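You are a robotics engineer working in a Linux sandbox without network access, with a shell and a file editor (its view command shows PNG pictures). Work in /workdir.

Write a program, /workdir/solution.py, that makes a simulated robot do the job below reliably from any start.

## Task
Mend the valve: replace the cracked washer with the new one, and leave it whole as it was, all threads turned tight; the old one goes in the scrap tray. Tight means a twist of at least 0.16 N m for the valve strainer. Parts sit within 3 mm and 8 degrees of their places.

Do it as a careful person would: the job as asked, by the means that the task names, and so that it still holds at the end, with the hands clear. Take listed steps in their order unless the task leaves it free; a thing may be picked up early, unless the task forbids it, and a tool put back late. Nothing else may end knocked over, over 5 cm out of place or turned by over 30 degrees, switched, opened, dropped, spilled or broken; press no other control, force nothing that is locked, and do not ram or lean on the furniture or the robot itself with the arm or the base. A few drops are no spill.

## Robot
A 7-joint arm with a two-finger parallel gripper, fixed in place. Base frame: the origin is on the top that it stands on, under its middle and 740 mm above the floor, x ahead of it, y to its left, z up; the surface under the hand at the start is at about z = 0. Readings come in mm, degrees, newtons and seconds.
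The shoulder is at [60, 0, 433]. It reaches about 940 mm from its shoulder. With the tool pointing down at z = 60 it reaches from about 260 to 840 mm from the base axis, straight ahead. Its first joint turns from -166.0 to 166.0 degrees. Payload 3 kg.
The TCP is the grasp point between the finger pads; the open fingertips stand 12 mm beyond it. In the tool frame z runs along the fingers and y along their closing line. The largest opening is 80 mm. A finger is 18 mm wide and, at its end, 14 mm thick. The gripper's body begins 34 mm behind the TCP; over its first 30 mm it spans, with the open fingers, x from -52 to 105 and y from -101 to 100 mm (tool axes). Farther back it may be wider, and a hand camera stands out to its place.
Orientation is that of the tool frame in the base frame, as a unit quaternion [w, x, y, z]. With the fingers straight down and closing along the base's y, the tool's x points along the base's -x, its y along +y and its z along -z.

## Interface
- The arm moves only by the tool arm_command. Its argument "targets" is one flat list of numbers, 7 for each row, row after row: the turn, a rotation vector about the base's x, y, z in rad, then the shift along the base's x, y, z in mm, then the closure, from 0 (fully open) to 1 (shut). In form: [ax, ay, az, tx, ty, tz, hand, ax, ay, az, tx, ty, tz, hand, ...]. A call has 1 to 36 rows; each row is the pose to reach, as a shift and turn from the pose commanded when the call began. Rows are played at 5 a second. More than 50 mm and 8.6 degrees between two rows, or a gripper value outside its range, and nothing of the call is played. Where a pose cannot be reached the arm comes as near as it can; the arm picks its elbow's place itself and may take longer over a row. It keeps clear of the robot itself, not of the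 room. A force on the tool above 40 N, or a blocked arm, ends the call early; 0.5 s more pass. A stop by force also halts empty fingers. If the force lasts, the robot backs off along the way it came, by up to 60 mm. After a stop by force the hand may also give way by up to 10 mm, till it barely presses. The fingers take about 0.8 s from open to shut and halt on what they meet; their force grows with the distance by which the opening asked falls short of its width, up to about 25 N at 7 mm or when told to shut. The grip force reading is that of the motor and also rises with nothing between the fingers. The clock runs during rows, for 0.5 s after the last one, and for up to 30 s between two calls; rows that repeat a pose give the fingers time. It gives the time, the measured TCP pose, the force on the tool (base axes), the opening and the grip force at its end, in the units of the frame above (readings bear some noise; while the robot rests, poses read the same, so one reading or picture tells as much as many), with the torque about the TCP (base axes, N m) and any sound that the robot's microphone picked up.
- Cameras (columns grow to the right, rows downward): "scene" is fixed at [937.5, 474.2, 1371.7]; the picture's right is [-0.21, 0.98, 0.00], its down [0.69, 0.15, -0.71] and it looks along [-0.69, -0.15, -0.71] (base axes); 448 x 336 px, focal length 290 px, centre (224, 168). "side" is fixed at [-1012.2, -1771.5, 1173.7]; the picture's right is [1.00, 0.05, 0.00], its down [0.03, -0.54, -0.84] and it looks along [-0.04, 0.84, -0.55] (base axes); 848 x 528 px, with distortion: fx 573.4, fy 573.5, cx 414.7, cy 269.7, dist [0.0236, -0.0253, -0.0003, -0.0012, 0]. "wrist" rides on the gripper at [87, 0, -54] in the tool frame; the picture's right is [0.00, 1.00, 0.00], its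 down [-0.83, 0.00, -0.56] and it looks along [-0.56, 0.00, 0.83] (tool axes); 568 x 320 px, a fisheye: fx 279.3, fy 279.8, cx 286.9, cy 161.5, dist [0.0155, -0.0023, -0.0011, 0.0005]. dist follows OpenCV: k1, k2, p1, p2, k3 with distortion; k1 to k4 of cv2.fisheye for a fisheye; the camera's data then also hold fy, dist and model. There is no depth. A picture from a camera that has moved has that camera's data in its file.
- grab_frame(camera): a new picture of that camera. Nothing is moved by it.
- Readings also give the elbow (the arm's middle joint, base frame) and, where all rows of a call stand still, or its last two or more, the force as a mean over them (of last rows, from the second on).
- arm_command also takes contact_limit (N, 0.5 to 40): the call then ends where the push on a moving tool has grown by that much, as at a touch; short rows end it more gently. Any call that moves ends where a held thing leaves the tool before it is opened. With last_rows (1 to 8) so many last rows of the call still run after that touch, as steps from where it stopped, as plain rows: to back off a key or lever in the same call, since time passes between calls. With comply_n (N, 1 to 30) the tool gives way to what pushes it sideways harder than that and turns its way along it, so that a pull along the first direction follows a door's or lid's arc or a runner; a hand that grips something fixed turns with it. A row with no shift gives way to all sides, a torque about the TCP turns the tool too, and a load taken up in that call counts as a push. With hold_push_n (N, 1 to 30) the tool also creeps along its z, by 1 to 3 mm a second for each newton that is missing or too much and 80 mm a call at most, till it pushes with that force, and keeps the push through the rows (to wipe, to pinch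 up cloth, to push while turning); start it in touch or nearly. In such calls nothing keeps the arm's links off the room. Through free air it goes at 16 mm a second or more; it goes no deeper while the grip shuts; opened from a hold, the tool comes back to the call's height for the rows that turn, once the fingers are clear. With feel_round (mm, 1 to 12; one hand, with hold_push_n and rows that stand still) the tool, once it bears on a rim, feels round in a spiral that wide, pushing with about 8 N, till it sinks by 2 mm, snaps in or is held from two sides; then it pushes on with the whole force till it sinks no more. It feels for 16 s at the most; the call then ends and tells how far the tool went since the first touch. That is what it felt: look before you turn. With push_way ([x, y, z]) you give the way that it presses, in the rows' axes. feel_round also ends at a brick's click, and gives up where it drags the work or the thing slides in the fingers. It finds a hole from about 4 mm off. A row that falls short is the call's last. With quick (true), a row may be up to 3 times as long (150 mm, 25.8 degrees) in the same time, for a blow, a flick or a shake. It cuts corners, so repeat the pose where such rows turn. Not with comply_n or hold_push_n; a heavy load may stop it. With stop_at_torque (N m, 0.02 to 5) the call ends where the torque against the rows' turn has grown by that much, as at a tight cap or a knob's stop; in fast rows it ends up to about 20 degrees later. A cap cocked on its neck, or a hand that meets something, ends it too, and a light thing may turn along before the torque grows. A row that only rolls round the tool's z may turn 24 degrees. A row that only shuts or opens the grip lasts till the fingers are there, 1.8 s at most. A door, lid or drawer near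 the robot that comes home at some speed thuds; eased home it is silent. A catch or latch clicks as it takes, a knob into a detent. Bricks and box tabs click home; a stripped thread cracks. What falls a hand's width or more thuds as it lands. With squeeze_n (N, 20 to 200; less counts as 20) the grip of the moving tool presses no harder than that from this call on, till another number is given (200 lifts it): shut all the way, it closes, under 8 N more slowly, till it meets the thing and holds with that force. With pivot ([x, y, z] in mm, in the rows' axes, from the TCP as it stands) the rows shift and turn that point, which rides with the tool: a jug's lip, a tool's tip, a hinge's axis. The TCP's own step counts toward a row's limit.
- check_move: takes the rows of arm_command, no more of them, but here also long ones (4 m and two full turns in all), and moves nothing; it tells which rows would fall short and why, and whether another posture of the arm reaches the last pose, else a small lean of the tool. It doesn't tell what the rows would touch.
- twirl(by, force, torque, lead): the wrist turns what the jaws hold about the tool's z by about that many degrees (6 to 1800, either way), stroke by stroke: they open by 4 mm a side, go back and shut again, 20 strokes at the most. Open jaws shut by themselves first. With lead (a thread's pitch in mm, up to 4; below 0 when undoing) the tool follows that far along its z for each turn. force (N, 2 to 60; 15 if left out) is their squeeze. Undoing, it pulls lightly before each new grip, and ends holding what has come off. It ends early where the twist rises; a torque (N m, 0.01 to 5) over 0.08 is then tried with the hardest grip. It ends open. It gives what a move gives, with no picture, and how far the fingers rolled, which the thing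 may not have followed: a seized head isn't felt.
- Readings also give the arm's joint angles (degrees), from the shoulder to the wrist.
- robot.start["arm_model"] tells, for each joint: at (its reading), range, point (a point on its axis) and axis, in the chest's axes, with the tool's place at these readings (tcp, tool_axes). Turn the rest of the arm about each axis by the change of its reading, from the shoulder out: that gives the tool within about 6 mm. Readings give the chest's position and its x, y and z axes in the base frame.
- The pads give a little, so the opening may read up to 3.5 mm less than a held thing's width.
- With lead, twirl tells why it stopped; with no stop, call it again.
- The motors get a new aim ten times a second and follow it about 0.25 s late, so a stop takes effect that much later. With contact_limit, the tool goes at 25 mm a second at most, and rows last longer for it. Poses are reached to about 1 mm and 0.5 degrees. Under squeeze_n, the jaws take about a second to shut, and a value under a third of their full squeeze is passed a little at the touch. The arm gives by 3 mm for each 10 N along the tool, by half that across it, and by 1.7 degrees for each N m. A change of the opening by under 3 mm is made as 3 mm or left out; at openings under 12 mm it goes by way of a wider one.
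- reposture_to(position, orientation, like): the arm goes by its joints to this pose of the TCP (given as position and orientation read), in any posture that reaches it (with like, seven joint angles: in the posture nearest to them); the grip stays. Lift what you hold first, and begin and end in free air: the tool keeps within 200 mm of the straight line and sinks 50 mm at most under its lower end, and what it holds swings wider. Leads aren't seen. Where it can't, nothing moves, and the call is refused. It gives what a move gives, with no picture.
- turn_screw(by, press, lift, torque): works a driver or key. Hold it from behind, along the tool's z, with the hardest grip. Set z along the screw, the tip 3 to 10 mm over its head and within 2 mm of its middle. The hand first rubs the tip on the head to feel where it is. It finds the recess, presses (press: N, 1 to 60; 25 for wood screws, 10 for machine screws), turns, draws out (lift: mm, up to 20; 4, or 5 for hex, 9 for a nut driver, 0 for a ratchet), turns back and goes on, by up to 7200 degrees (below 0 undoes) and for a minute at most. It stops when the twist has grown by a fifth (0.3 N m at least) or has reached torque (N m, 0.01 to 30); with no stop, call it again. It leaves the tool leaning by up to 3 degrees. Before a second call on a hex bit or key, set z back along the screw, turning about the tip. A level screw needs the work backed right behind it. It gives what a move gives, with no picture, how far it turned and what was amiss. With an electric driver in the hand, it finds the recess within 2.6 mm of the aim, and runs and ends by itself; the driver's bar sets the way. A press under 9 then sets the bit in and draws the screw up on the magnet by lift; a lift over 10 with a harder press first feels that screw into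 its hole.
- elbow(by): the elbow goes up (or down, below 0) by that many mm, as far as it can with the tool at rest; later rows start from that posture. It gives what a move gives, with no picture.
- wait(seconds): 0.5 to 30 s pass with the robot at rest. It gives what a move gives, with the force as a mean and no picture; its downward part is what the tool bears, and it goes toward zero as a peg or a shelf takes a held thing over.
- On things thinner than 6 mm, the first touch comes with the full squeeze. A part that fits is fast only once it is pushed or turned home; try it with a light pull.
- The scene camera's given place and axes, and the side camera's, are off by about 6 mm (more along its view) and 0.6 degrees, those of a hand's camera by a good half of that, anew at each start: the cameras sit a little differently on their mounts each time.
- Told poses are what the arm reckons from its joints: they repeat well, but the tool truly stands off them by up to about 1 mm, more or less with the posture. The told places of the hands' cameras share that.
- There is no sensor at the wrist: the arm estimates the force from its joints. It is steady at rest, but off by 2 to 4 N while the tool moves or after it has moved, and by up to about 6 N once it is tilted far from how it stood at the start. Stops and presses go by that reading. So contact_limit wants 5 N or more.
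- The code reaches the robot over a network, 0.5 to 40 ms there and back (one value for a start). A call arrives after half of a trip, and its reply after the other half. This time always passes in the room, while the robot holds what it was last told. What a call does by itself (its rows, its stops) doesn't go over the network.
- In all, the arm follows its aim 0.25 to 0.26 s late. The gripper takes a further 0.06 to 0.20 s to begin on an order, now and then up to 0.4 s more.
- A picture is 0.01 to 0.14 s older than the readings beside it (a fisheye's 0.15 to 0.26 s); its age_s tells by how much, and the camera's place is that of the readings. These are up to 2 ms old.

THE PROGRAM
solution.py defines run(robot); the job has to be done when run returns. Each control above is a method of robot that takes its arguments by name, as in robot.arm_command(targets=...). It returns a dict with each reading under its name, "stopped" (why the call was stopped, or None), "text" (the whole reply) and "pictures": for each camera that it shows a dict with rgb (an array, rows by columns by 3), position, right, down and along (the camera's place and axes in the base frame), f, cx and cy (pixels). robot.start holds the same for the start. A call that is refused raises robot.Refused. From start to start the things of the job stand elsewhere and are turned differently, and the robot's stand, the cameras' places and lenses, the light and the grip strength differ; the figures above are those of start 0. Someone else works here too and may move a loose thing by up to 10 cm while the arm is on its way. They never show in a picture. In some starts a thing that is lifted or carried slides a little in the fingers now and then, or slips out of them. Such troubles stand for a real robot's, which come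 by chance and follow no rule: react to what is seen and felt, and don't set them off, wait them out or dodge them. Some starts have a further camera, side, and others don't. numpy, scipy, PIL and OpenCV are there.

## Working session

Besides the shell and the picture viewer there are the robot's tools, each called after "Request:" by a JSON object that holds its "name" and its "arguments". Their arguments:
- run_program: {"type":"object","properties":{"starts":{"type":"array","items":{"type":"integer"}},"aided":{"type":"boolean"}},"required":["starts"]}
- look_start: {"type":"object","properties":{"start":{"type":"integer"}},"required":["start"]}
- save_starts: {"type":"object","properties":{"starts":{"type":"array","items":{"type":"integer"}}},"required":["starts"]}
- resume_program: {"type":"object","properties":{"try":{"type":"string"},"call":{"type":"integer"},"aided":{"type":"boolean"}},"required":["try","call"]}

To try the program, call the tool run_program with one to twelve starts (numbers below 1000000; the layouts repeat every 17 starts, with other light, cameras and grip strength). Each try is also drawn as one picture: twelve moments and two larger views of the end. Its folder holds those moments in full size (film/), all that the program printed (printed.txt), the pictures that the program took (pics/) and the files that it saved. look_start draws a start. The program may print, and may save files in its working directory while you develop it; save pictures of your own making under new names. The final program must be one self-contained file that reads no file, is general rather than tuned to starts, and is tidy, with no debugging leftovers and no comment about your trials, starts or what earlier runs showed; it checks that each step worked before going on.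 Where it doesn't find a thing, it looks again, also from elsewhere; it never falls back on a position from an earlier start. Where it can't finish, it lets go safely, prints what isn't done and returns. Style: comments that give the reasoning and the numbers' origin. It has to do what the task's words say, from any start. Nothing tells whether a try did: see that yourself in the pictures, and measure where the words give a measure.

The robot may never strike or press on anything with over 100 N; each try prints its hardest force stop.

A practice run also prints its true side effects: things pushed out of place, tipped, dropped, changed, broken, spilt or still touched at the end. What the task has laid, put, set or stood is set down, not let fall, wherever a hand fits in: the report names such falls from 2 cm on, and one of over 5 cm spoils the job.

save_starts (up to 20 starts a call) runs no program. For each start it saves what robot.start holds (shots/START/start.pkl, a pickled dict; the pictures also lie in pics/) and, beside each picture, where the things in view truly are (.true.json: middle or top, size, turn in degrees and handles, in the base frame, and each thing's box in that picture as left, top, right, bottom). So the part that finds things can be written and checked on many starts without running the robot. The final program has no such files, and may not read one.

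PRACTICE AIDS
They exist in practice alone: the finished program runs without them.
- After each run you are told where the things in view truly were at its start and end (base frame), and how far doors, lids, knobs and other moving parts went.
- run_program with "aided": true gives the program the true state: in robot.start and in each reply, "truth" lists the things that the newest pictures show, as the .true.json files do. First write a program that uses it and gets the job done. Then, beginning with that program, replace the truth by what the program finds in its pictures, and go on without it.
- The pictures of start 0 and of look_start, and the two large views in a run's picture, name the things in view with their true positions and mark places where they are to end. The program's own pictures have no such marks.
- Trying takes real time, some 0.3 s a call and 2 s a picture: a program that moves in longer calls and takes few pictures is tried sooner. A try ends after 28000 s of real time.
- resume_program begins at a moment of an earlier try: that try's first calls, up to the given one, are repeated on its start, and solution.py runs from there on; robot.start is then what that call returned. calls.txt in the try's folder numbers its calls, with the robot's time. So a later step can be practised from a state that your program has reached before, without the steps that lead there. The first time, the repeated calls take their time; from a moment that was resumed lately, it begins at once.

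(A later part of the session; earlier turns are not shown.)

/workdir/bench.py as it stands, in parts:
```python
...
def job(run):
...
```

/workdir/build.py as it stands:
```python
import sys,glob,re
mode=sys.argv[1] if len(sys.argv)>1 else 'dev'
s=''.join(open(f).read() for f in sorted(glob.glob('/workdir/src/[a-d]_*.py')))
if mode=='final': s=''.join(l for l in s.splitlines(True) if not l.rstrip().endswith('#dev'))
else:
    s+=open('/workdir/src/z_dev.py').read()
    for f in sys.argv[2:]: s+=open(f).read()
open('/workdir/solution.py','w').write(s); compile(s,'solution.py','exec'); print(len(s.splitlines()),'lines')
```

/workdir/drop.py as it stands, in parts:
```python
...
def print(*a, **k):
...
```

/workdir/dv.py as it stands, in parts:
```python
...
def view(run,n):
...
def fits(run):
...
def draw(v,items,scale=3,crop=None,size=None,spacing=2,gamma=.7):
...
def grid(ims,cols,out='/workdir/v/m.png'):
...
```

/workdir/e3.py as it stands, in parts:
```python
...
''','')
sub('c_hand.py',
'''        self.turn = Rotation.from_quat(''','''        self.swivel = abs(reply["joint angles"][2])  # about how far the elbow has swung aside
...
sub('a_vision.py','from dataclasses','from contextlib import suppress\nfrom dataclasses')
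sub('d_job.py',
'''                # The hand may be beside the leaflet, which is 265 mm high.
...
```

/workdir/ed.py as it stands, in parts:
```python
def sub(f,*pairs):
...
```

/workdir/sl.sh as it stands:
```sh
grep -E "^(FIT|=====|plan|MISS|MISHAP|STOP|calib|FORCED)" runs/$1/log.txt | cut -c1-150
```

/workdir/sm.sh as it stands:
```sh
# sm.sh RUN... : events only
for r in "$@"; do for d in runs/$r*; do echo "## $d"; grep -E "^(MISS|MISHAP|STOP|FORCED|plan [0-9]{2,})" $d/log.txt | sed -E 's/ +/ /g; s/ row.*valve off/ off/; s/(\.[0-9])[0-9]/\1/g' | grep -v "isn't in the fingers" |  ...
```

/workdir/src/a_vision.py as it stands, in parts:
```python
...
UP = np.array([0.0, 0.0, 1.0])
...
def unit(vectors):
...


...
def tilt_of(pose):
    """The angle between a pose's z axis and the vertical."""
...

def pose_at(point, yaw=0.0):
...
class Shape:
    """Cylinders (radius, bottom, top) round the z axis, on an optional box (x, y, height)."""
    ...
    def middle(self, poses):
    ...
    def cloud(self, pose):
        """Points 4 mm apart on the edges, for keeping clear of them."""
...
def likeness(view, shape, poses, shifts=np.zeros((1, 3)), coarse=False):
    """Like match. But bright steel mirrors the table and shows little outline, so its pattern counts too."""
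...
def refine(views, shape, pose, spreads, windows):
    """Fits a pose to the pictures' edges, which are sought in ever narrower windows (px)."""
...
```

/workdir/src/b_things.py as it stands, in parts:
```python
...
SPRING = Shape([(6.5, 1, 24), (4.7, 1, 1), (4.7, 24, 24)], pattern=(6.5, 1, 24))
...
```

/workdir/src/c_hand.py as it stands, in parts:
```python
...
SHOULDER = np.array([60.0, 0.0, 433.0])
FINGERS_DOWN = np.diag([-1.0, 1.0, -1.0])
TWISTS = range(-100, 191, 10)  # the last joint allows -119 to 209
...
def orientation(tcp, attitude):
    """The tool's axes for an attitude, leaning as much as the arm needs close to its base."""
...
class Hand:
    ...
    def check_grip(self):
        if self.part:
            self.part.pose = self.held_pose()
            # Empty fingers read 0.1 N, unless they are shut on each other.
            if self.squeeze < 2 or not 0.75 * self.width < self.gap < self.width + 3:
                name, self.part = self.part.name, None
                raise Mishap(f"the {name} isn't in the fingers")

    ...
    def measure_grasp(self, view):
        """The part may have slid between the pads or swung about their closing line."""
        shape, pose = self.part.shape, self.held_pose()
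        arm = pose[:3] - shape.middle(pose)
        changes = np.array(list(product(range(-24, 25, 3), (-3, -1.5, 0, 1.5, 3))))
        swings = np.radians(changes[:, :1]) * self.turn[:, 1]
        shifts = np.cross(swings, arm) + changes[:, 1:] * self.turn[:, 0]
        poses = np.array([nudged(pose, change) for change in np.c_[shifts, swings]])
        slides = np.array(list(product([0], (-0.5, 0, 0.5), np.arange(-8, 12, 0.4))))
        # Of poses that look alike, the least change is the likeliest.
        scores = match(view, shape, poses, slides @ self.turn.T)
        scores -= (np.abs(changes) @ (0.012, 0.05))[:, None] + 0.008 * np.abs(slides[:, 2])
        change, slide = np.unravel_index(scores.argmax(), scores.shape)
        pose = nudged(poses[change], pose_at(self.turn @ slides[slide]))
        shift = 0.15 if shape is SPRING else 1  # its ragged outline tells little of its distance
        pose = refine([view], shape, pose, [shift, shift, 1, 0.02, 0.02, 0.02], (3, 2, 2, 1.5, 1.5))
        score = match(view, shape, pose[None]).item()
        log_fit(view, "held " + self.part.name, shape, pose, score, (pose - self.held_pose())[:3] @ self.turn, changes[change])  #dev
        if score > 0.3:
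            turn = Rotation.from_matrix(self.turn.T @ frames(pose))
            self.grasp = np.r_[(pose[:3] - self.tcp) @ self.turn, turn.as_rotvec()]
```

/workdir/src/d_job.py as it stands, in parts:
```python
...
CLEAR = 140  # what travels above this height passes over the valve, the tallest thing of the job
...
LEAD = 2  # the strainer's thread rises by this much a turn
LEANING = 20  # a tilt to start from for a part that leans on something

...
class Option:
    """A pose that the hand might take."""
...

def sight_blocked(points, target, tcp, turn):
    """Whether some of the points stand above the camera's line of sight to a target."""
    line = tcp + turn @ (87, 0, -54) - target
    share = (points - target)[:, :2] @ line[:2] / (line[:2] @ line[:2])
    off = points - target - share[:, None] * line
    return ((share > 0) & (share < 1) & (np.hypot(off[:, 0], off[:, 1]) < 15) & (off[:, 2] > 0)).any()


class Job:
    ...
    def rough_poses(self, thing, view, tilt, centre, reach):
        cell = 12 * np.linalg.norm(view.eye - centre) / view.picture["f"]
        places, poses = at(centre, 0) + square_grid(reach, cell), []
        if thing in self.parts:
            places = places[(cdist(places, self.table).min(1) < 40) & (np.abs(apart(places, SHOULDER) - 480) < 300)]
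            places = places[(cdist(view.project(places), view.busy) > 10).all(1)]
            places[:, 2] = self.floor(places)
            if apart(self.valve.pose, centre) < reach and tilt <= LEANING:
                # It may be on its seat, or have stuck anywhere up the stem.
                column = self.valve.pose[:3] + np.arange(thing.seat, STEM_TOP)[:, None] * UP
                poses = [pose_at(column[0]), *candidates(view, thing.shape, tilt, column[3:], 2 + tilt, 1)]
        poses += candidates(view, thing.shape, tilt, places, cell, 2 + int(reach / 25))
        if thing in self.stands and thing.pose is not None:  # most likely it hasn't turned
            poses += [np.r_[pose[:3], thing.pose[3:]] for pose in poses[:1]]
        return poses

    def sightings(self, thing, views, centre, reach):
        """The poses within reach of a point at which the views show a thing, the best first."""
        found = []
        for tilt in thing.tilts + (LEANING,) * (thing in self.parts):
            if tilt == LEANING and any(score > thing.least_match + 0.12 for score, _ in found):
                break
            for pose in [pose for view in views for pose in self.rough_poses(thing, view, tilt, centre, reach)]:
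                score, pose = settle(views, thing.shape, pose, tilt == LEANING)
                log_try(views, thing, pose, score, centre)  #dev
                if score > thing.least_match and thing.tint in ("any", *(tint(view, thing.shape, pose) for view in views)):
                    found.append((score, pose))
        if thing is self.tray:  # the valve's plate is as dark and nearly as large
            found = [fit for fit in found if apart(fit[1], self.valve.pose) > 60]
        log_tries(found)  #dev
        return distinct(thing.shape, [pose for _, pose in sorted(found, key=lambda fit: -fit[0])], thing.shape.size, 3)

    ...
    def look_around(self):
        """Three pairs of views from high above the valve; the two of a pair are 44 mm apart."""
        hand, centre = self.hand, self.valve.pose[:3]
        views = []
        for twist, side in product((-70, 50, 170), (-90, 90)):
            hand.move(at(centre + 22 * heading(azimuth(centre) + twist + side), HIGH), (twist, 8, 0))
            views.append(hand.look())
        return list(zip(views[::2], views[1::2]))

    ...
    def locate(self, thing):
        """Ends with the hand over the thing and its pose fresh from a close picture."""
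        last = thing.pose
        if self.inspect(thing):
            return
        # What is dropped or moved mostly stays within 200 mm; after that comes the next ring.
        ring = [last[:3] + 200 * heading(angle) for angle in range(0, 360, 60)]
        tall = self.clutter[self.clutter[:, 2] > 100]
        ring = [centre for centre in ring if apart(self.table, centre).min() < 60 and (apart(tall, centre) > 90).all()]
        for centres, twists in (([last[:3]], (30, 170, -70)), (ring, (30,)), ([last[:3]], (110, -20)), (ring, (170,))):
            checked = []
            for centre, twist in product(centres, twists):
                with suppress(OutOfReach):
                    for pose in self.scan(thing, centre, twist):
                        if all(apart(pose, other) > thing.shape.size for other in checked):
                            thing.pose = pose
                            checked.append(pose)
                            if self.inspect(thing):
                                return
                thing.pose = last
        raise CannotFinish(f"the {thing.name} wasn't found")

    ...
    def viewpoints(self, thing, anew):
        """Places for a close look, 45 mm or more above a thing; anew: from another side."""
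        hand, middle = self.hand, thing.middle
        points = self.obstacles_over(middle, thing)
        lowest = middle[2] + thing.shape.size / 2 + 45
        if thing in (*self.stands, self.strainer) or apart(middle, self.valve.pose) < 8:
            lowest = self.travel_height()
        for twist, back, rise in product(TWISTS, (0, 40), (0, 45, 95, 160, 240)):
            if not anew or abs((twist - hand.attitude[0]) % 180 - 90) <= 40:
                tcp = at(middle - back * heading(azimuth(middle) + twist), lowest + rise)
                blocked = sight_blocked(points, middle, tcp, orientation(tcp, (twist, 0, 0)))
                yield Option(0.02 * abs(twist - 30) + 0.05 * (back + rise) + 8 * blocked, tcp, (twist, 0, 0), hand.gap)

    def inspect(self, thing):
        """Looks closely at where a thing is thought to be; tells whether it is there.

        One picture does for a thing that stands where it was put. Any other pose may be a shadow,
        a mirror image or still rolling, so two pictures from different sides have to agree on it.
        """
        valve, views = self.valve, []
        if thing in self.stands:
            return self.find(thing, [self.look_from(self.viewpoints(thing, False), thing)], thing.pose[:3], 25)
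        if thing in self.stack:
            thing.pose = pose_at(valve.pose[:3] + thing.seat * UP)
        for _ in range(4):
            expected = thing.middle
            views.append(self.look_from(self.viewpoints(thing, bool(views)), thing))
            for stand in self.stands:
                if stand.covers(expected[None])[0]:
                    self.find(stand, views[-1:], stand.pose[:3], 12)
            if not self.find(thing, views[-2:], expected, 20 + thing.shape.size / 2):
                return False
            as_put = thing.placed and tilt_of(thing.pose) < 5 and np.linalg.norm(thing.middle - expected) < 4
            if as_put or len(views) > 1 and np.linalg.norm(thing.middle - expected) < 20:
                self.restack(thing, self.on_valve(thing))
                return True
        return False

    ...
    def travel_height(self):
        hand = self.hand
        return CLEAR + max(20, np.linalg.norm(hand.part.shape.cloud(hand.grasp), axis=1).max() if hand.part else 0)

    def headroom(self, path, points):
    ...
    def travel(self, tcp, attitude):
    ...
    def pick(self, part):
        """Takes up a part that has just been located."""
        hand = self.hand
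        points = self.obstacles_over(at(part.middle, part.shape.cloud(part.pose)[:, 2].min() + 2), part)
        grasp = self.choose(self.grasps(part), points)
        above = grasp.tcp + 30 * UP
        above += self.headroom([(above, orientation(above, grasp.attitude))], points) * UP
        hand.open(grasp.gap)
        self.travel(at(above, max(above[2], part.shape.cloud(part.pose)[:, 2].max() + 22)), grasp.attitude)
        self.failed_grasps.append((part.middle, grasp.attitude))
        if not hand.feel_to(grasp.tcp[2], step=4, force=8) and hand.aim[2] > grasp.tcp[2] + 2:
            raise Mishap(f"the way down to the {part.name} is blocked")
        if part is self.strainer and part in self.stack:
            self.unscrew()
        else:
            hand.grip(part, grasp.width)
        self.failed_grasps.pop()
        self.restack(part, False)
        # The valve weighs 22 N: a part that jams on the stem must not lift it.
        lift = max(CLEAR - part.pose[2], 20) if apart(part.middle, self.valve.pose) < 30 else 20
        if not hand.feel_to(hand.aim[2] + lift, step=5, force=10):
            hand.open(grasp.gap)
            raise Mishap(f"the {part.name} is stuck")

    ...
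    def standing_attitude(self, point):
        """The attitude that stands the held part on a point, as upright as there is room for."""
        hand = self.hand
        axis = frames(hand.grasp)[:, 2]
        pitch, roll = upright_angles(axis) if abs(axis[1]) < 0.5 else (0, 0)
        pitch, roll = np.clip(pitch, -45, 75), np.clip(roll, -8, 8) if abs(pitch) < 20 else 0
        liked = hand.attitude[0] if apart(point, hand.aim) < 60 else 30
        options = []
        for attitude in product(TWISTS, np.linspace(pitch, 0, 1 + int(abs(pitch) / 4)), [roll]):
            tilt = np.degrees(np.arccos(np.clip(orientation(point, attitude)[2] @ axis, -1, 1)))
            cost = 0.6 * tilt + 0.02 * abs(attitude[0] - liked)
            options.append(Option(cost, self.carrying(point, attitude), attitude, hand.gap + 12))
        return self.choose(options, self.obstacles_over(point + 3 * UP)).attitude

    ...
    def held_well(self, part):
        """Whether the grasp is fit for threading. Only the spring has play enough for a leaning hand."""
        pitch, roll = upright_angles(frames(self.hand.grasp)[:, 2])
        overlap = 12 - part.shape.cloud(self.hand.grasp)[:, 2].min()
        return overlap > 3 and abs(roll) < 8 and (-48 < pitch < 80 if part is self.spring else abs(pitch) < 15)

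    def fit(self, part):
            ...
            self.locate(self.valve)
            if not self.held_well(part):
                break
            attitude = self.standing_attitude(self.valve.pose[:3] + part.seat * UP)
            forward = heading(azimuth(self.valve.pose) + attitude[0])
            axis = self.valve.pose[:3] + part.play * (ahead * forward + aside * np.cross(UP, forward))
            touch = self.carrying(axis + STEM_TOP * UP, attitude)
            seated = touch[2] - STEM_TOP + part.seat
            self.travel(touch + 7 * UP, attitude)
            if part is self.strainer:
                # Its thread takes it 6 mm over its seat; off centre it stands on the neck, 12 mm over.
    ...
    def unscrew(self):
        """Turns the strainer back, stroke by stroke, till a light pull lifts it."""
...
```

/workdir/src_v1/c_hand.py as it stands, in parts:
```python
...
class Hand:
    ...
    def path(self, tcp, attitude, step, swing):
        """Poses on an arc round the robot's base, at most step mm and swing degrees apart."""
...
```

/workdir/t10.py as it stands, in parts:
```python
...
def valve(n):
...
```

```bash
cd /workdir && cat > e4.py <<'E'
from ed import *
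sub('c_hand.py','''        if self.part:
            self.measure_grasp(view)
''','''        # The spring's coils blur its outline by more than the pads misplace it.
        if self.part and self.part.shape is not SPRING:
            self.measure_grasp(view)
''','''        shift = 0.15 if shape is SPRING else 1  # its ragged outline tells little of its distance
        pose = refine([view], shape, pose, [shift, shift, 1,''','''        pose = refine([view], shape, pose, [1, 1, 1,''')
sub('d_job.py','''        if thing in self.stack:
            thing.pose = pose_at(valve.pose[:3] + thing.seat * UP)
        for _''','''        views = []
        for _''','''        valve, views = self.valve, []
''','',
'''        last = thing.pose
        if self.inspect''','''        if thing in self.stack:
            thing.pose = pose_at(self.valve.pose[:3] + thing.seat * UP)
        last = thing.pose
        if self.inspect''',
'np.clip(pitch, -45, 75)','np.clip(pitch, -45, 80)','-48 < pitch < 80','-48 < pitch < 83',
'self.travel(touch + 7 * UP, attitude)','self.travel(touch + 10 * UP, attitude)')
E
python e4.py; sh sl.sh 020_start15 | sed -E 's/ +/ /g' | cut -c1-130 | awk '/FORCED DROP strainer/{p=1} p' | head -30;  grep -A12 "FORCED DROP strainer" runs/020_start15/log.txt | grep TRUTH | cut -c1-200;  sh sl.sh 020_start6 | sed -E 's/ +/ /g' | cut -c1-130 | awk '/FORCED DROP strainer/{p=1} p' | head -30
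```

```text
FORCED DROP strainer [430.38 224.87 200.59] row 2 of 20 valve off 28.69
MISHAP the strainer isn't in the fingers
===== strainer park
plan 0.0 0.0 [434.59 205.75 160. ] [30 0 0] 71.8 0
FIT 13 valve 0.32 [418.58 251.83 -0.6 ] tilt 0.0 ['grey'] mid [418.6 251.8 61.7] no
FIT 13 strainer 0.3 [427.02 254.9 82.67] tilt 20.0 ['grey'] mid [433.3 244.1 117.1] no
plan 4.0 4.0 [434.59 205.75 200. ] [30 10 0] 80.0 0
FIT 14 valve 0.24 [418.03 251.05 -0.35] tilt 0.0 ['grey'] mid [418. 251.1 62. ] no
FIT 14 strainer 0.36 [448.95 336.26 25.8 ] tilt 90.0 ['grey'] mid [437.6 301.5 25.8] OK
plan 0.4 0.4 [437.64 301.45 160. ] [10 0 0] 71.8 0
FIT 15 valve 0.16 [431.08 239.73 0.15] tilt 0.0 ['grey'] mid [431.1 239.7 62.4] no
FIT 15 strainer 0.26 [433.35 243.69 89.67] tilt 20.0 ['grey'] mid [433.4 231.2 124.1] no
plan 4.0 4.0 [434.59 205.75 200. ] [170 10 0] 80.0 0
FIT 16 valve 0.19 [360.56 246.7 -0.28] tilt 0.0 ['blue'] mid [360.6 246.7 62. ] no
FIT 16 strainer 0.43 [405.4 248.85 18.7 ] tilt 0.0 ['grey'] mid [405.4 248.9 55.3] OK
plan 8.0 8.0 [405.4 248.85 160. ] [30 0 0] 71.8 0
FIT 17 valve 0.36 [418.94 251.11 0.03] tilt 0.0 ['grey'] mid [418.9 251.1 62.3] no
FIT 17 strainer 0.3 [419.79 249.62 44.51] tilt 90.06 ['grey'] mid [444.5 276.6 44.5] no
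plan 4.0 4.0 [434.59 205.75 200. ] [-70 10 0] 80.0 0
FIT 18 valve 0.17 [408.43 259.26 -0.29] tilt 0.0 ['grey'] mid [408.4 259.3 62. ] no
FIT 18 strainer 0.34 [431.78 241.32 89.72] tilt 20.47 ['grey'] mid [432.3 228.5 124. ] no
plan 4.0 4.0 [634.59 205.75 200. ] [30 10 0] 80.0 0
FIT 19 valve 0.32 [422.27 255.26 -1.27] tilt 0.0 ['grey'] mid [422.3 255.3 61. ] no
FIT 19 strainer 0.25 [438.78 243.15 44.5 ] tilt 89.98 ['brass'] mid [407.9 262.9 44.5] no
plan 4.0 4.0 [334.59 378.95 200. ] [30 10 0] 80.0 0
FIT 20 valve 0.3 [419.59 258.53 -0.09] tilt 0.0 ['grey'] mid [419.6 258.5 62.2] no
FIT 20 strainer 0.34 [346.37 477.74 0.01] tilt 0.39 ['grey'] mid [346.5 478. 36.6] no
plan 4.0 4.0 [254.11 228.74 200. ] [30 10 0] 80.0 0
FIT 21 valve 0.44 [423.84 251.82 -1.05] tilt 0.0 ['grey'] mid [423.8 251.8 61.2] no
FIT 21 strainer 0.26 [432.51 257.58 44.5 ] tilt 90.07 ['brass'] mid [466.1 272.2 44.5] no
FORCED DROP strainer [ 318.36 -254.76 139.66] row 1 of 4 valve off 195.26
MISHAP the strainer isn't in the fingers
===== strainer park
plan 0.0 0.0 [ 318.56 -255.36 160. ] [30 0 0] 72.1 0
FIT 13 strainer 0.08 [ 341.35 -282.28 25.8 ] tilt 90.0 ['grey'] mid [ 347.1 -246.1 25.8] no
plan 4.0 4.0 [ 318.56 -255.36 200. ] [30 10 0] 80.0 0
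FIT 14 valve 0.31 [ 593.54 -297.75 0.36] tilt 0.0 ['grey'] mid [ 593.5 -297.8 62.7] no
FIT 14 strainer 0.32 [ 357.24 -104.54 14.36] tilt 27.01 ['blue'] mid [ 345.4 -116.2 47. ] no
plan 4.0 4.0 [ 318.56 -255.36 200. ] [170 10 0] 80.0 0
FIT 15 valve 0.54 [ 499.34 -181.83 0.44] tilt 0.0 ['grey'] mid [ 499.3 -181.8 62.7] OK
FIT 15 strainer 0.44 [ 205.98 -142.68 73.22] tilt 179.12 ['grey'] mid [ 206. -142.1 36.6] OK
plan 0.0 0.0 [ 205.96 -142.11 160. ] [30 0 0] 72.1 0
FIT 16 strainer 0.3 [ 204.18 -143.9 73.2 ] tilt 180.0 ['grey'] mid [ 204.2 -143.9 36.6] no
plan 4.0 4.0 [ 318.56 -255.36 200. ] [-70 10 0] 80.0 0
FIT 17 valve 0.31 [ 592.89 -292.4 -0.48] tilt 0.0 ['grey'] mid [ 592.9 -292.4 61.8] no
FIT 17 strainer 0.43 [ 206.36 -143.34 73.2 ] tilt 179.15 ['grey'] mid [ 205.9 -143.1 36.6] OK
plan 4.0 4.0 [ 518.56 -255.36 200. ] [30 10 0] 80.0 0
FIT 18 valve 0.79 [ 499.35 -179.69 1.22] tilt 0.0 ['grey'] mid [ 499.3 -179.7 63.5] OK
FIT 18 strainer 0.31 [ 499.26 -180.98 18.69] tilt 0.08 ['brass'] mid [ 499.2 -181. 55.3] no
plan 4.0 4.0 [418.56 -82.15 200. ] [30 10 0] 80.0 0
FIT 19 valve 0.66 [ 498.75 -180.47 -1.69] tilt 0.0 ['grey'] mid [ 498.8 -180.5 60.6] OK
FIT 19 strainer 0.27 [ 525.12 -194.53 18.7 ] tilt 0.0 ['brass'] mid [ 525.1 -194.5 55.3] no
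plan 4.0 4.0 [ 326.37 -138.01 200. ] [30 10 0] 80.0 0
FIT 20 valve 0.61 [ 499.94 -181.78 -1.29] tilt 0.0 ['grey'] mid [ 499.9 -181.8 61. ] OK
FIT 20 strainer 0.29 [357.42 -98.84 12.82] tilt 20.0 ['blue'] mid [344.9 -98.8 47.2] no
plan 4.0 4.0 [ 127.06 -292.41 200. ] [30 10 0] 80.0 0
FIT 21 valve 0.46 [ 500.86 -184. 0.05] tilt 0.0 ['grey'] mid [ 500.9 -184. 62.3] no
FIT 21 strainer 0.47 [ 205.67 -145.46 73.21] tilt 179.19 ['grey'] mid [ 206.2 -145.4 36.6] OK
plan 0.0 0.0 [ 206.17 -145.38 160. ] [30 0 0] 72.1 0
FIT 22 strainer 0.28 [ 204.31 -144.18 73.25] tilt 179.75 ['grey'] mid [ 204.5 -144.2 36.6] no
```

```bash
cd /workdir && cat > t25.py <<'E'
from dv import *
ims=[]
for run,n in (('020_start15',13),('020_start15',14),('020_start15',18),('020_start6',16)):
    F=fits(run); v=view(run,n)
    its=[(Shape(cy,box),po) for k,name,cy,box,po,sc in F if k==n]
    ims+= [draw(v,its[-1:],1.2,spacing=4)]
grid(ims,2)
E
python t25.py; grep -A30 "FORCED DROP strainer" runs/020_start15/log.txt | grep TRUTH | cut -c1-200
```

```text
TRUTH new washer [252.0, 213.0, 9.0] 0; valve strainer [434.0, 229.0, 125.0] 46; cracked washer [422.0, 253.0, 80.0] 0
TRUTH new washer [252.0, 213.0, 9.0] 0; valve strainer [434.0, 229.0, 125.0] 46
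```

View /workdir/v/m.png

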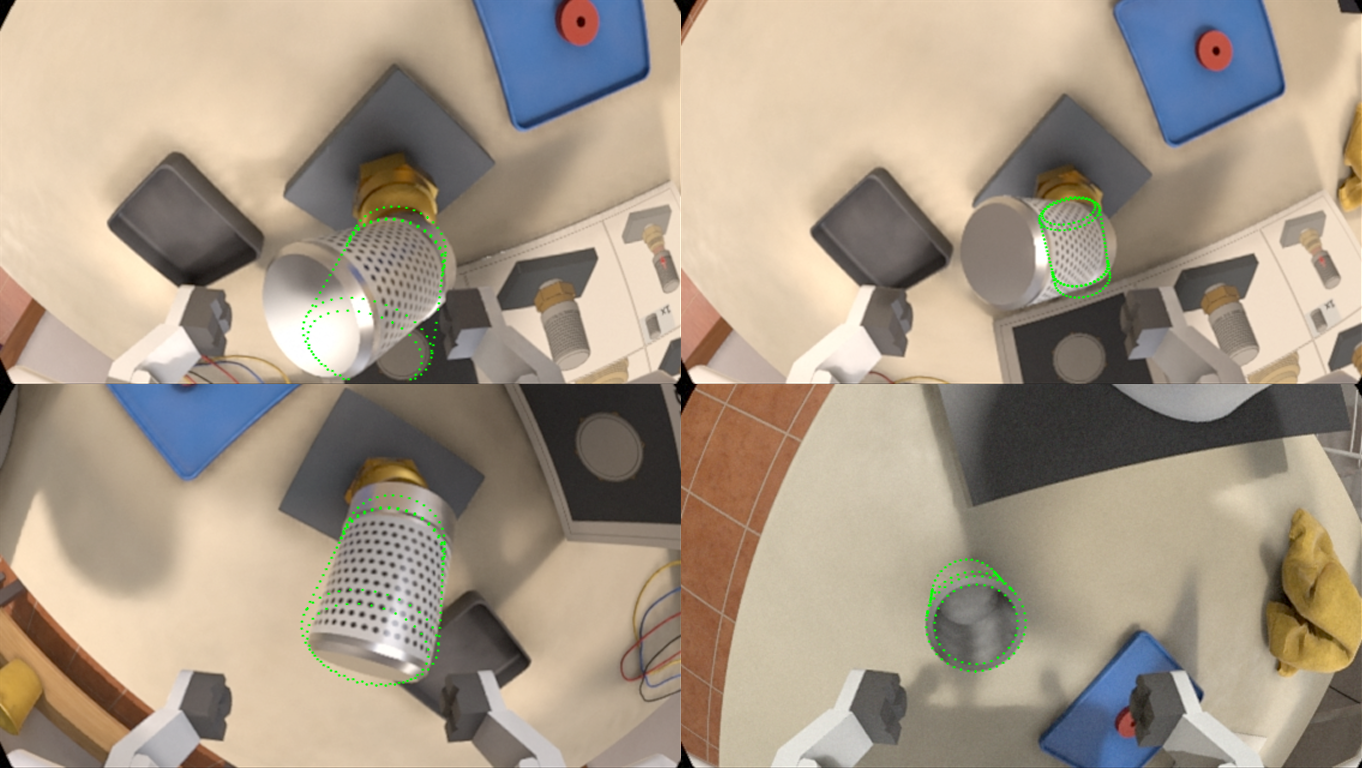

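```bash
cd /workdir && cat > e4.py <<'E'
from ed import *
sub('d_job.py','LEANING = 20  # a tilt to start from for a part that leans on something','LEANING = (20, 45)  # tilts to start from for a part that leans or hangs on something',
'and tilt <= LEANING:','and tilt < 90:',
'''        for tilt in thing.tilts + (LEANING,) * (thing in self.parts):
            if tilt == LEANING and''','''        for tilt in thing.tilts + LEANING * (thing in self.parts):
            if tilt in LEANING and''',
'pose, tilt == LEANING)','pose, tilt in LEANING)',
'column[3:], 2 + tilt, 1)','column[3:], 22 if tilt else 2, 1)',
'''        return CLEAR + max(20, np.linalg.norm(hand.part.shape.cloud(hand.grasp), axis=1).max() if hand.part else 0)
''','''        if hand.part:
            return CLEAR + max(20, np.linalg.norm(hand.part.shape.cloud(hand.grasp), axis=1).max())
        return CLEAR + (20 if self.strainer.placed else 60)  # a strainer that slipped may perch on the stem
''',
'''        if part is self.strainer and part in self.stack:
            self.unscrew()''','''        if part is self.strainer and part in self.stack and part.pose[2] < part.seat + 16:  # on the neck
            self.unscrew()''',
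'''def sight_blocked(points, target, tcp, turn):
    """Whether some of the points stand above the camera's line of sight to a target."""
    line = tcp + turn @ (87, 0, -54) - target
''','''def sight_blocked(points, target, line):
    """Whether some of the points stand above a line of sight that leads from a target to the camera."""
''',
'''                blocked = sight_blocked(points, middle, tcp, orientation(tcp, (twist, 0, 0)))
                yield Option(0.02 * abs(twist - 30) + 0.05 * (back + rise) + 8 * blocked, tcp, (twist, 0, 0), hand.gap)
''','''                line = tcp + orientation(tcp, (twist, 0, 0)) @ CAMERA - middle
                cost = 0.02 * abs(twist - 30) + 0.05 * (back + rise) + 8 * sight_blocked(points, middle, line)
                if thing.shape.pattern:  # which doesn't show from straight above
                    cost += 0.5 * max(0, 28 - np.degrees(np.arccos(unit(line)[2])))
                yield Option(cost, tcp, (twist, 0, 0), hand.gap)
''')
sub('c_hand.py','FINGERS_DOWN = np','CAMERA = np.array([87.0, 0.0, -54.0])  # in the tool frame\nFINGERS_DOWN = np')
E
python e4.py; cat bench.py
```

```text
import os; os.environ['OMP_NUM_THREADS']=os.environ['OPENBLAS_NUM_THREADS']='1'
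from dv import *
import re,multiprocessing as mp
cv2.setNumThreads(0)
class R: start=dict(position=[400,0,300],finger_gap=80,orientation=[0,0,1,0])
NAMES={'valve strainer':'strainer','valve spring':'spring','valve poppet':'poppet','cracked washer':'old_washer','new washer':'new_washer'}
def job(run):
    j=Job(R); c,ps,e=pickle.load(open(f'/workdir/runs/{run}/map.pkl','rb')); j.clutter=c
    for s,p in zip(j.stands,ps): s.pose=p
    cells=ps[0][:3]+square_grid(420,15); j.table=cells[cdist(cells,c[c[:,2]==0]).min(1)>1]
    return j
def cases(runs,key):
    out=[]
    for run in runs:
        j=job(run); known={}
        for l in open(f'/workdir/runs/{run}/log.txt'):
            if l.startswith('TRUTH'):
                t={NAMES[n.strip()]:(np.array(eval(p)),int(a)) for n,p,a in re.findall(r'([a-z ]+) (\[[^]]*\]) (\d+)',l[5:])}
            if l.startswith('LOOK'):
                n=int(l.split()[1])
                if n>12 and key in t:
                    p,tilt=t[key]; v=view(run,n); px=v.project(p); sh=getattr(j,key).shape
                    box=p+np.array(list(product((-1,1),(-1,1),(0,))))*sh.size*.4
                    if np.linalg.norm(v.tcp-p)>45 and np.linalg.norm(v.eye-p)<360 and v.shows(box,v.project(box)).all() and not (apart(p,j.valve.pose)<8 and (apart(v.tcp,p)>50 or key!='strainer')):
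                        if not BODY.hides(p-j.valve.pose[:3],v.eye-j.valve.pose[:3],4) or apart(p,j.valve.pose)<8: out.append((run,n,key,p,tilt))
    return out
def one(c):
    run,n,key,p,tilt=c; j=job(run); v=view(run,n); th=getattr(j,key); t0=time.process_time()
    v.busy=v.project(j.clutter[j.clutter[:,2]>0])
    d=np.linalg.norm(v.eye-p); reach=200 if d>220 else 20+th.shape.size/2
    centre=p+at(np.random.default_rng(n).uniform(-.4,.4,2)*reach,0); res=[]
    for tl in th.tilts+(LEANING,):
        for pose in j.rough_poses(th,v,tl,centre,reach):
            s,pose=settle([v],th.shape,pose,tl==LEANING); a=tilt_of(pose)
            if 180 not in th.tilts: a=min(a,180-a); tilt=min(tilt,180-tilt)
            e=np.linalg.norm((th.shape.middle(pose)-p)*(1,1,.4))
            if th.tint in ('any',tint(v,th.shape,pose)): res.append((s,'good' if e<5 and abs(a-tilt)<12 else 'near' if e<th.shape.size*.6 else 'far',pose,e))
    best=lambda k:max([r for r in res if r[1]==k],key=lambda r:r[0],default=(0,k,None,0))
    return c,d,best('good'),best('near'),best('far'),time.process_time()-t0
if __name__=='__main__':
    runs=[os.path.basename(r) for r in sorted(glob.glob('/workdir/runs/*')) if os.path.basename(r)>='015' and os.path.exists(r+'/map.pkl') and 'TRUTH' in open(r+'/log.txt').read()]
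    for key in sys.argv[1:]:
        cs=cases(runs,key); rng=np.random.default_rng(0); sel=[]
        for ly in (0,1):
            g=[c for c in cs if (15<c[4]<165 or c[4]>165 and key in('strainer','poppet'))==ly]; sel+=[g[i] for i in sorted(rng.permutation(len(g))[:40])]
        with mp.Pool(os.cpu_count()) as P: out=P.map(one,sel)
        pickle.dump(out,open(f'/workdir/v/bench_{key}.pkl','wb'))
        for ly,far in product((0,1),(0,1)):
            o=[r for r in out if (15<r[0][4]<165 or r[0][4]>165 and key in('strainer','poppet'))==ly and (r[1]>220)==far]
            if not o: continue
            g,nr,f=(np.array([r[i][0] for r in o]) for i in (2,3,4)); q=lambda a,p:np.percentile(a,p).round(2)
            print(key,'lying' if ly else 'stand','far ' if far else 'near',len(o),'wins',int((g>np.maximum(nr,f)).sum()),'found',int((np.maximum(g,nr)>f).sum()),'good',q(g,[0,10,50]),'near',q(nr,[50,100]),'far',q(f,[50,90,100]),'err',q([r[2][3] for r in o],[50,100]),'cpu',q([r[5] for r in o],50))
```

```bash
cd /workdir && sed -i "s/class R: start=.*/class R: start={'position':[400,0,300],'finger_gap':80,'orientation':[0,0,1,0],'grip_force':0,'joint angles':[0]*7}/; s/th.tilts+(LEANING,)/th.tilts+LEANING/; s/tl==LEANING/tl in LEANING/" bench.py && cat > t25.py <<'E'
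from bench import *
run='020_start15'; j=job(run); th=j.strainer
for ns in ([13],[14],[16],[18],[14,16],[16,18],[14,18]):
    vs=[view(run,n) for n in ns]; t0=time.process_time()
    ps=j.sightings(th,vs,np.array([434,206,36.]),57)
    print(ns,[(th.shape.middle(p).round(),tilt_of(p).round(),[likeness(v,th.shape,p[None]).item().__round__(2) for v in vs]) for p in ps],round(time.process_time()-t0,1))
E
python t25.py
```

```text
[13] [(array([434., 229., 124.]), np.float64(46.0), [0.6])] 5.9
[14] [(array([434., 229., 124.]), np.float64(46.0), [0.52]), (array([429., 276.,  44.]), np.float64(90.0), [0.34])] 3.5
[16] [(array([433., 228., 122.]), np.float64(46.0), [0.61]), (array([406., 249.,  55.]), np.float64(0.0), [0.42])] 3.3
[18] [(array([435., 229., 118.]), np.float64(44.0), [0.53])] 4.4
[14, 16] [(array([434., 229., 124.]), np.float64(46.0), [0.52, 0.63])] 7.1
[16, 18] [(array([434., 229., 123.]), np.float64(46.0), [0.62, 0.69])] 8.6
[14, 18] [(array([434., 229., 124.]), np.float64(46.0), [0.52, 0.67])] 8.7
```

```bash
cd /workdir; rm -rf src_v3; cp -r src src_v3; python build.py dev drop.py
```

```text
1416 lines
```

Request:
{"name": "run_program", "arguments": {"starts": [6,14,15,17,18,19], "aided": true}}

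```text
start 6: the program ran to its end; ended at 690 s after 446 calls; force stops 0; side effects: none; picture: runs/034_start6/film.png
truly, at the start (base frame, mm): foot valve middle [499.0, -180.0, 63.0], turned -86.0 degrees; new washer middle [371.0, -41.0, 9.0], turned -149.0 degrees; valve strainer middle [499.0, -180.0, 95.0], turned -86.0 degrees; scrap tray inside top [596.0, -296.0, 4.0], turned -48.0 degrees; foot valve leaflet middle [656.0, -22.0, 133.0], turned -41.0 degrees; valve parts dish middle [371.0, -41.0, 5.0], turned -59.0 degrees; scrap tray middle [596.0, -296.0, 13.0], turned -48.0 degrees
truly, at the end (base frame, mm): foot valve middle [498.0, -180.0, 63.0], turned -87.0 degrees; new washer middle [498.0, -179.0, 80.0], turned -107.0 degrees; valve strainer middle [498.0, -180.0, 95.0], turned -93.0 degrees; cracked washer middle [596.0, -295.0, 9.0], turned -93.0 degrees; scrap tray inside top [596.0, -296.0, 4.0], turned -48.0 degrees; foot valve leaflet middle [656.0, -22.0, 133.0], turned -41.0 degrees; scrap tray middle [596.0, -296.0, 13.0], turned -48.0 degrees; valve parts dish middle [370.0, -40.0, 5.0], turned -59.0 degrees
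446.0 MISS spring
453.4 MISS spring
460.8 MISS spring
The valve is mended.

start 14: the program ran to its end; ended at 675 s after 388 calls; force stops 0; side effects: valve spring on the floor; picture: runs/034_start14/film.png
truly, at the start (base frame, mm): foot valve middle [453.0, 168.0, 63.0], turned -36.0 degrees; new washer middle [290.0, 230.0, 9.0], turned -90.0 degrees; valve strainer middle [453.0, 168.0, 95.0], turned -36.0 degrees; scrap tray inside top [618.0, 218.0, 4.0], turned 18.0 degrees; scrap tray middle [618.0, 218.0, 13.0], turned 18.0 degrees
truly, at the end (base frame, mm): foot valve middle [453.0, 168.0, 63.0], turned -36.0 degrees; new washer middle [453.0, 168.0, 81.0], turned -112.0 degrees; valve poppet middle [454.0, 168.0, 93.0], turned -33.0 degrees; valve strainer middle [573.0, 19.0, 37.0], turned -8.0 degrees; cracked washer middle [619.0, 217.0, 9.0], turned -38.0 degrees; scrap tray inside top [618.0, 218.0, 4.0], turned 18.0 degrees
Stopped: the spring wasn't found. Not done: refit the spring, screw the strainer tight.

start 15: the program ran to its end; ended at 776 s after 487 calls; force stops 0; side effects: none; picture: runs/034_start15/film.png
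truly, at the start (base frame, mm): foot valve middle [423.0, 252.0, 63.0], turned 19.0 degrees; new washer middle [252.0, 213.0, 9.0], turned -94.0 degrees; valve strainer middle [423.0, 252.0, 95.0], turned 19.0 degrees; scrap tray inside top [598.0, 210.0, 4.0], turned 4.0 degrees; scrap tray middle [598.0, 210.0, 13.0], turned 4.0 degrees; foot valve leaflet middle [373.0, 485.0, 133.0], turned -9.0 degrees; valve parts dish middle [252.0, 213.0, 5.0], turned -4.0 degrees
truly, at the end (base frame, mm): foot valve middle [423.0, 253.0, 63.0], turned 16.0 degrees; new washer middle [422.0, 252.0, 80.0], turned -80.0 degrees; valve strainer middle [423.0, 253.0, 95.0], turned 118.0 degrees; cracked washer middle [601.0, 217.0, 9.0], turned 8.0 degrees; scrap tray inside top [598.0, 210.0, 4.0], turned 3.0 degrees; foot valve leaflet middle [373.0, 485.0, 133.0], turned -9.0 degrees; scrap tray middle [598.0, 210.0, 13.0], turned 3.0 degrees; valve parts dish middle [252.0, 213.0, 5.0], turned -4.0 degrees
The valve is mended.

start 17: the program ran to its end; ended at 534 s after 167 calls; force stops 0; side effects: none; picture: runs/034_start17/film.png
truly, at the start (base frame, mm): foot valve middle [176.0, 492.0, 63.0], turned 13.0 degrees; new washer middle [49.0, 372.0, 9.0], turned -35.0 degrees; valve strainer middle [176.0, 492.0, 95.0], turned 13.0 degrees; scrap tray inside top [291.0, 625.0, 4.0], turned 18.0 degrees; yellow fish t-shirt middle [-250.0, 352.0, 32.0], its own corners (two of the hem, then the upper outer ends) [[-232.0, 346.0, 21.0], [-242.0, 364.0, 1.0], [-306.0, 323.0, 1.0], [-193.0, 443.0, 8.0]], the middle of its top edge [-292.0, 399.0, 1.0], 19% lying open; foot valve leaflet middle [11.0, 622.0, 133.0], turned 43.0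 degrees; valve parts dish middle [49.0, 372.0, 5.0], turned 55.0 degrees
truly, at the end (base frame, mm): foot valve middle [176.0, 492.0, 63.0], turned 13.0 degrees; new washer middle [49.0, 372.0, 9.0], turned -35.0 degrees; valve poppet middle [176.0, 492.0, 93.0], turned 13.0 degrees; valve spring middle [176.0, 492.0, 113.0], turned 13.0 degrees; valve strainer middle [207.0, 300.0, 37.0], turned -176.0 degrees; cracked washer middle [176.0, 492.0, 80.0], turned 13.0 degrees; scrap tray inside top [291.0, 625.0, 4.0], turned 18.0 degrees; valve parts dish middle [49.0, 372.0, 5.0], turned 55.0 degrees
Stopped: the strainer wasn't found. Not done: take off the strainer, take off the spring, take off the poppet, scrap the cracked washer, fit the new washer, refit the poppet, refit the spring, screw the strainer tight.

start 18: the program ran to its end; ended at 643 s after 390 calls; force stops 0; side effects: none; picture: runs/034_start18/film.png
truly, at the start (base frame, mm): foot valve middle [435.0, -86.0, 63.0], turned -17.0 degrees; new washer middle [266.0, -7.0, 9.0], turned -131.0 degrees; valve strainer middle [435.0, -86.0, 95.0], turned -17.0 degrees; scrap tray inside top [508.0, -242.0, 4.0], turned -32.0 degrees; scrap tray middle [508.0, -242.0, 13.0], turned -32.0 degrees
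truly, at the end (base frame, mm): foot valve middle [435.0, -86.0, 63.0], turned -19.0 degrees; new washer middle [434.0, -86.0, 80.0], turned -151.0 degrees; valve strainer middle [435.0, -86.0, 95.0], turned 32.0 degrees; cracked washer middle [509.0, -243.0, 9.0], turned -34.0 degrees; scrap tray inside top [508.0, -242.0, 4.0], turned -32.0 degrees; foot valve leaflet middle [596.0, 100.0, 133.0], turned -30.0 degrees; scrap tray middle [508.0, -242.0, 13.0], turned -32.0 degrees; valve parts dish middle [266.0, -7.0, 5.0], turned -41.0 degrees
The valve is mended.

start 19: the program ran to its end; ended at 1552 s after 871 calls; force stops 0; side effects: none; picture: runs/034_start19/film.png
truly, at the start (base frame, mm): foot valve middle [242.0, 484.0, 63.0], turned -106.0 degrees; new washer middle [142.0, 646.0, 9.0], turned 178.0 degrees; valve strainer middle [242.0, 484.0, 95.0], turned -106.0 degrees; scrap tray inside top [168.0, 320.0, 4.0], turned -83.0 degrees; foot valve leaflet middle [436.0, 503.0, 133.0], turned -87.0 degrees; scrap tray middle [168.0, 320.0, 13.0], turned -83.0 degrees; yellow banana plug middle [500.0, 209.0, 45.0], turned -90.0 degrees; blue banana plug middle [500.0, 168.0, 45.0], turned -90.0 degrees; valve parts dish middle [142.0, 646.0, 5.0], turned -92.0 degrees; red banana plug middle [500.0, 127.0, 45.0], turned -90.0 degrees; yellow test lead middle [397.0, 106.0, 13.0]; red test lead middle [391.0, 86.0, 18.0]; black banana plug middle [500.0, 86.0, 45.0], turned -90.0 degrees
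truly, at the end (base frame, mm): foot valve middle [242.0, 484.0, 63.0], turned -106.0 degrees; new washer middle [241.0, 484.0, 80.0], turned 84.0 degrees; valve poppet middle [241.0, 484.0, 93.0], turned 122.0 degrees; valve spring middle [241.0, 484.0, 113.0], turned 123.0 degrees; valve strainer middle [32.0, 469.0, 37.0], turned 56.0 degrees; cracked washer middle [167.0, 321.0, 9.0], turned -30.0 degrees; scrap tray inside top [168.0, 320.0, 4.0], turned -83.0 degrees; scrap tray middle [168.0, 320.0, 13.0], turned -83.0 degrees; foot valve leaflet middle [436.0, 503.0, 133.0], turned -87.0 degrees; yellow test lead middle [397.0, 106.0, 13.0]; red test lead middle [391.0, 86.0, 18.0]
919.0 MISS spring
933.4 MISS spring
969.4 MISS spring
976.5 MISS spring
983.6 MISS spring
Stopped: the strainer wasn't found. Not done: screw the strainer tight.
```

```bash
cd /workdir; sh sm.sh 034; sh sl.sh 034_start17 | sed -E 's/ +/ /g' | cut -c1-130 | awk '/FORCED DROP strainer/{p=1} p' | grep -v "FIT [0-9]* valve" | head -24; grep TRUTH runs/034_start17/log.txt | grep -o "valve strainer[^;]*" | uniq -c
```

```text
## runs/034_start14
FORCED DROP spring [378.7 32.9 160. ] off 154.6
FORCED DROP poppet [423.5 -12.1 105.3] off 182.7
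FORCED DROP new washer [290.2 229.8 68.5] off 174.9
FORCED DROP spring [371.8 22.9 129.2] off 166.8
plan 26.1 26.1 [402.3 2.6 15.6] [140 -20 0] 25.1 0
plan 10.4 10.4 [442.1 168.8 129.8] [20 0 0] 30.0 0
STOPPED the spring wasn't found
## runs/034_start15
FORCED DROP spring [587.2 87.4 25.3] off 233.1
FORCED DROP poppet [370.5 289.7 164.9] off 63.8
plan 13.8 8.0 [374.9 287.6 38.9 ] [-70 -20 0] 27.0 0
FORCED DROP cracked washer [539.9 231.9 163.7] off 119.1
plan 37.8 30.4 [494.0 206.8 19.2] [ 90 -10 0] 44.3 0
plan 33.8 32.9 [598.8 206.8 25.0] [70. 24.7 0. ] 41.7 0
plan 32.5 32.0 [598.2 206.5 25.5] [70. 24.6 0. ] 41.7 0
FORCED DROP new washer [422.2 252.1 126.5] off 0.9
FORCED DROP spring [588.5 89.4 67.7] off 232.9
FORCED DROP strainer [437.8 73.4 169.1] off 180.4
plan 41.8 33.2 [489.7 128.3 25.8 ] [30 30 0] 62.8 0
plan 10.0 10.0 [437.2 87.5 60.3 ] [ 80. -45. 0.] 62.9 0
plan 10.8 10.8 [437.1 88.3 62.8] [ 80. -45. 0.] 62.9 0
## runs/034_start17
FORCED DROP strainer [251.1 326.8 84.4] off 181.0
STOPPED the strainer wasn't found
## runs/034_start18
FORCED DROP poppet [ 435.8 -340.3 20.2] off 254.7
FORCED DROP cracked washer [435.3 -85.7 147.0] off 0.0
FORCED DROP poppet [ 436.4 -340.4 132.8] off 254.6
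FORCED DROP spring [465.6 -94.3 160. ] off 31.4
plan 10.2 10.2 [494.3 -95.5 113. ] [30 0 0] 33.6 0
plan 20.4 18.2 [486.1 -96.4 38.3] [20 50 0] 23.5 0
## runs/034_start19
FORCED DROP strainer [191.4 488.9 200.5] off 50.4
FORCED DROP spring [ 92.0 416.7 159.4] off 163.2
FORCED DROP poppet [269.5 389.9 164.9] off 97.4
FORCED DROP cracked washer [165.6 319.9 162.5] off 179.5
FORCED DROP new washer [141.8 645.8 161.9] off 190.7
FORCED DROP spring [240.8 482.8 160. ] off 0.0
plan 26.7 26.7 [-20.9 487.0 14.8] [-100 -10 0] 23.9 1
MISHAP the spring is stuck
MISHAP the arm was stopped on its way
MISHAP the arm was stopped on its way
plan 26.8 26.8 [-22.0 487. 14.7] [-100 -10 0] 24.1 1
MISS spring
MISS spring
MISS spring
MISS spring
MISS spring
plan 23.5 23.5 [103.5 520.8 25.9] [-100 -20 0] 62.4 1
FORCED DROP strainer [ 31.6 468.3 169.1] off 209.6
plan 29.6 27.7 [ 47.1 564.7 25.6] [160 -20 0] 66.0 3
STOPPED the strainer wasn't found
## runs/034_start6
FORCED DROP strainer [ 363.9 -245.9 198.8] off 149.8
FORCED DROP new washer [ 461.4 -124.9 161.4] off 66.0
MISS spring
MISS spring
MISS spring
plan 20.8 20.8 [ 356.7 -299.4 25.6] [120 -27 0] 62.3 0
FORCED DROP strainer [ 354.5 -296.8 201.1] off 186.2
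plan 20.8 20.8 [ 359.7 -270.1 25.7] [110 -27 0] 62.9 0
FORCED DROP strainer [251.16 326.82 84.48] row 3 of 4 valve off 181.02
MISHAP the strainer isn't in the fingers
===== strainer park
plan 2.0 2.0 [250.88 286.33 200. ] [30 0 0] 72.2 0
FIT 13 strainer 0.31 [207.77 298.91 -0.02] tilt 0.45 ['grey'] mid [207.8 299.2 36.6] no
plan 4.0 4.0 [251.13 326.33 200. ] [30 10 0] 80.0 0
FIT 14 strainer 0.52 [190.25 311.95 8.82] tilt 20.0 ['grey'] mid [201.1 305.7 43.2] OK
plan 2.0 2.0 [204.74 265.86 200. ] [30 0 0] 72.2 0
FIT 15 strainer 0.26 [207.39 298.58 -0. ] tilt 0.38 ['grey'] mid [207.5 298.8 36.6] no
plan 4.0 4.0 [251.13 326.33 200. ] [170 10 0] 80.0 0
FIT 16 strainer 0.31 [207.35 300.88 -0.01] tilt 0.34 ['grey'] mid [207.2 300.7 36.6] no
plan 4.0 4.0 [451.13 326.33 200. ] [30 10 0] 80.0 0
FIT 17 strainer 0.28 [411.41 243.68 25.8 ] tilt 90.0 ['brass'] mid [437.3 217.8 25.8] no
plan 4.0 4.0 [351.13 499.53 200. ] [30 10 0] 80.0 0
FIT 18 strainer 0.31 [199.68 482.02 44.5 ] tilt 90.0 ['brass'] mid [167.1 498.6 44.5] no
plan 4.0 4.0 [151.13 499.53 200. ] [30 10 0] 80.0 0
FIT 19 strainer 0.29 [176.43 491.4 18.7 ] tilt 0.22 ['brass'] mid [176.5 491.3 55.3] no
plan 4.0 4.0 [ 51.13 326.33 200. ] [30 10 0] 80.0 0
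FIT 20 strainer 0.33 [206.35 298.73 0. ] tilt 0.0 ['grey'] mid [206.4 298.7 36.6] no
plan 4.0 4.0 [213.42 257.8 200. ] [30 10 0] 80.0 0
FIT 21 strainer 0.23 [208.15 299.41 0. ] tilt 0.05 ['grey'] mid [208.2 299.4 36.6] no
plan 4.0 4.0 [351.13 153.12 200. ] [30 10 0] 80.0 0
FIT 22 strainer 0.34 [210.86 298.19 0. ] tilt 0.0 ['grey'] mid [210.9 298.2 36.6] no
plan 4.0 4.0 [251.13 326.33 200. ] [110 10 0] 80.0 0
     13 valve strainer [176.0, 492.0, 95.0] 0
     21 valve strainer [207.0, 300.0, 37.0] 0
```

```bash
cd /workdir && sh sl.sh 034_start19 | sed -E 's/ +/ /g' | cut -c1-130 | awk '/FORCED DROP strainer/{p++} p>1' | grep -v "FIT [0-9]* valve" | head -22; cat > pv.py <<'E'
from dv import *
# pv.py SCALE COLS run:n[:name] ...   crops round the last (or named) fit of each view
ims=[]; sc=float(sys.argv[1])
for a in sys.argv[3:]:
    run,n,*nm=a.split(':'); n=int(n); run=os.path.basename(glob.glob('runs/'+run.replace('_','_start'))[0])
    v=view(run,n); F=[f for f in fits(run) if f[0]==n and (not nm or nm[0] in f[1])]
    its=[(Shape(cy,box),po) for k,name,cy,box,po,s in F][-1:]
    im=draw(v,its,sc,size=(int(360/sc),int(360/sc)),spacing=5) if sc>1.5 else draw(v,its,sc,spacing=5)
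    ims.append(cv2.putText(im,f'{a} {F[-1][5]:.2f}' if F else a,(3,20),0,.6,(0,0,255),2))
grid(ims,int(sys.argv[2]))
E
python pv.py 2.5 4 034_17:13 034_17:14 034_17:15 034_17:16 034_17:20 034_17:21 034_17:22 034_17:12
```

```text
FORCED DROP strainer [ 31.63 468.37 169.18] row 2 of 4 valve off 209.62
MISHAP the strainer isn't in the fingers
===== strainer fit
plan 2.0 2.0 [ 53.53 434.37 200. ] [30 0 0] 72.2 0
FIT 90 strainer 0.34 [ 41.35 507.14 25.8 ] tilt 90.0 ['grey'] mid [ 45.2 543.5 25.8] no
plan 4.0 4.0 [ 31.46 467.73 200. ] [30 10 0] 80.0 0
FIT 91 strainer 0.32 [ 50.24 579.78 25.8 ] tilt 90.0 ['grey'] mid [ 44.5 543.6 25.8] no
plan 4.0 4.0 [ 31.46 467.73 200. ] [170 10 0] 80.0 0
FIT 92 strainer 0.37 [ 39.79 513.91 25.81] tilt 89.88 ['grey'] mid [ 45.1 550.1 25.9] OK
plan 2.0 2.0 [ 66. 516.04 200. ] [30 0 0] 72.2 0
FIT 93 strainer 0.41 [ 37.75 510.56 25.8 ] tilt 90.0 ['grey'] mid [ 43.5 546.7 25.8] OK
plan 3.0 3.0 [ 30.94 508.72 200. ] [-20 0 0] 72.2 0
FIT 94 strainer 0.4 [ 39.15 510.37 25.8 ] tilt 90.13 ['grey', 'grey'] mid [ 44.4 546.6 25.7] OK
plan 29.69 27.72 [ 47.11 564.79 25.68] [160 -20 0] 66.0 3
plan 0.0 0.0 [ 31.31 468.4 54.95] [30. 70.31 0. ] 63.3 0
FIT 95 held strainer 0.46 [ 32.52 467.97 28.72] tilt 0.39 [0.27 0.23 0.23] [0. 0.]
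plan 0.06 0.03 [ 31.38 468.71 54.78] [30. 70.21 0. ] 63.3 0
===== strainer fit
plan 0.97 0.97 [ 32. 468.01 160. ] [30 0 0] 64.2 0
FIT 96 strainer 0.33 [ 32.16 468.08 0. ] tilt 0.08 ['grey'] mid [ 32.2 468.1 36.6] no
plan 4.0 4.0 [ 32.02 467.77 200. ] [30 10 0] 80.0 0
FIT 97 strainer 0.3 [ 31.59 469.2 0. ] tilt 0.62 ['grey'] mid [ 31.8 468.9 36.6] no
```

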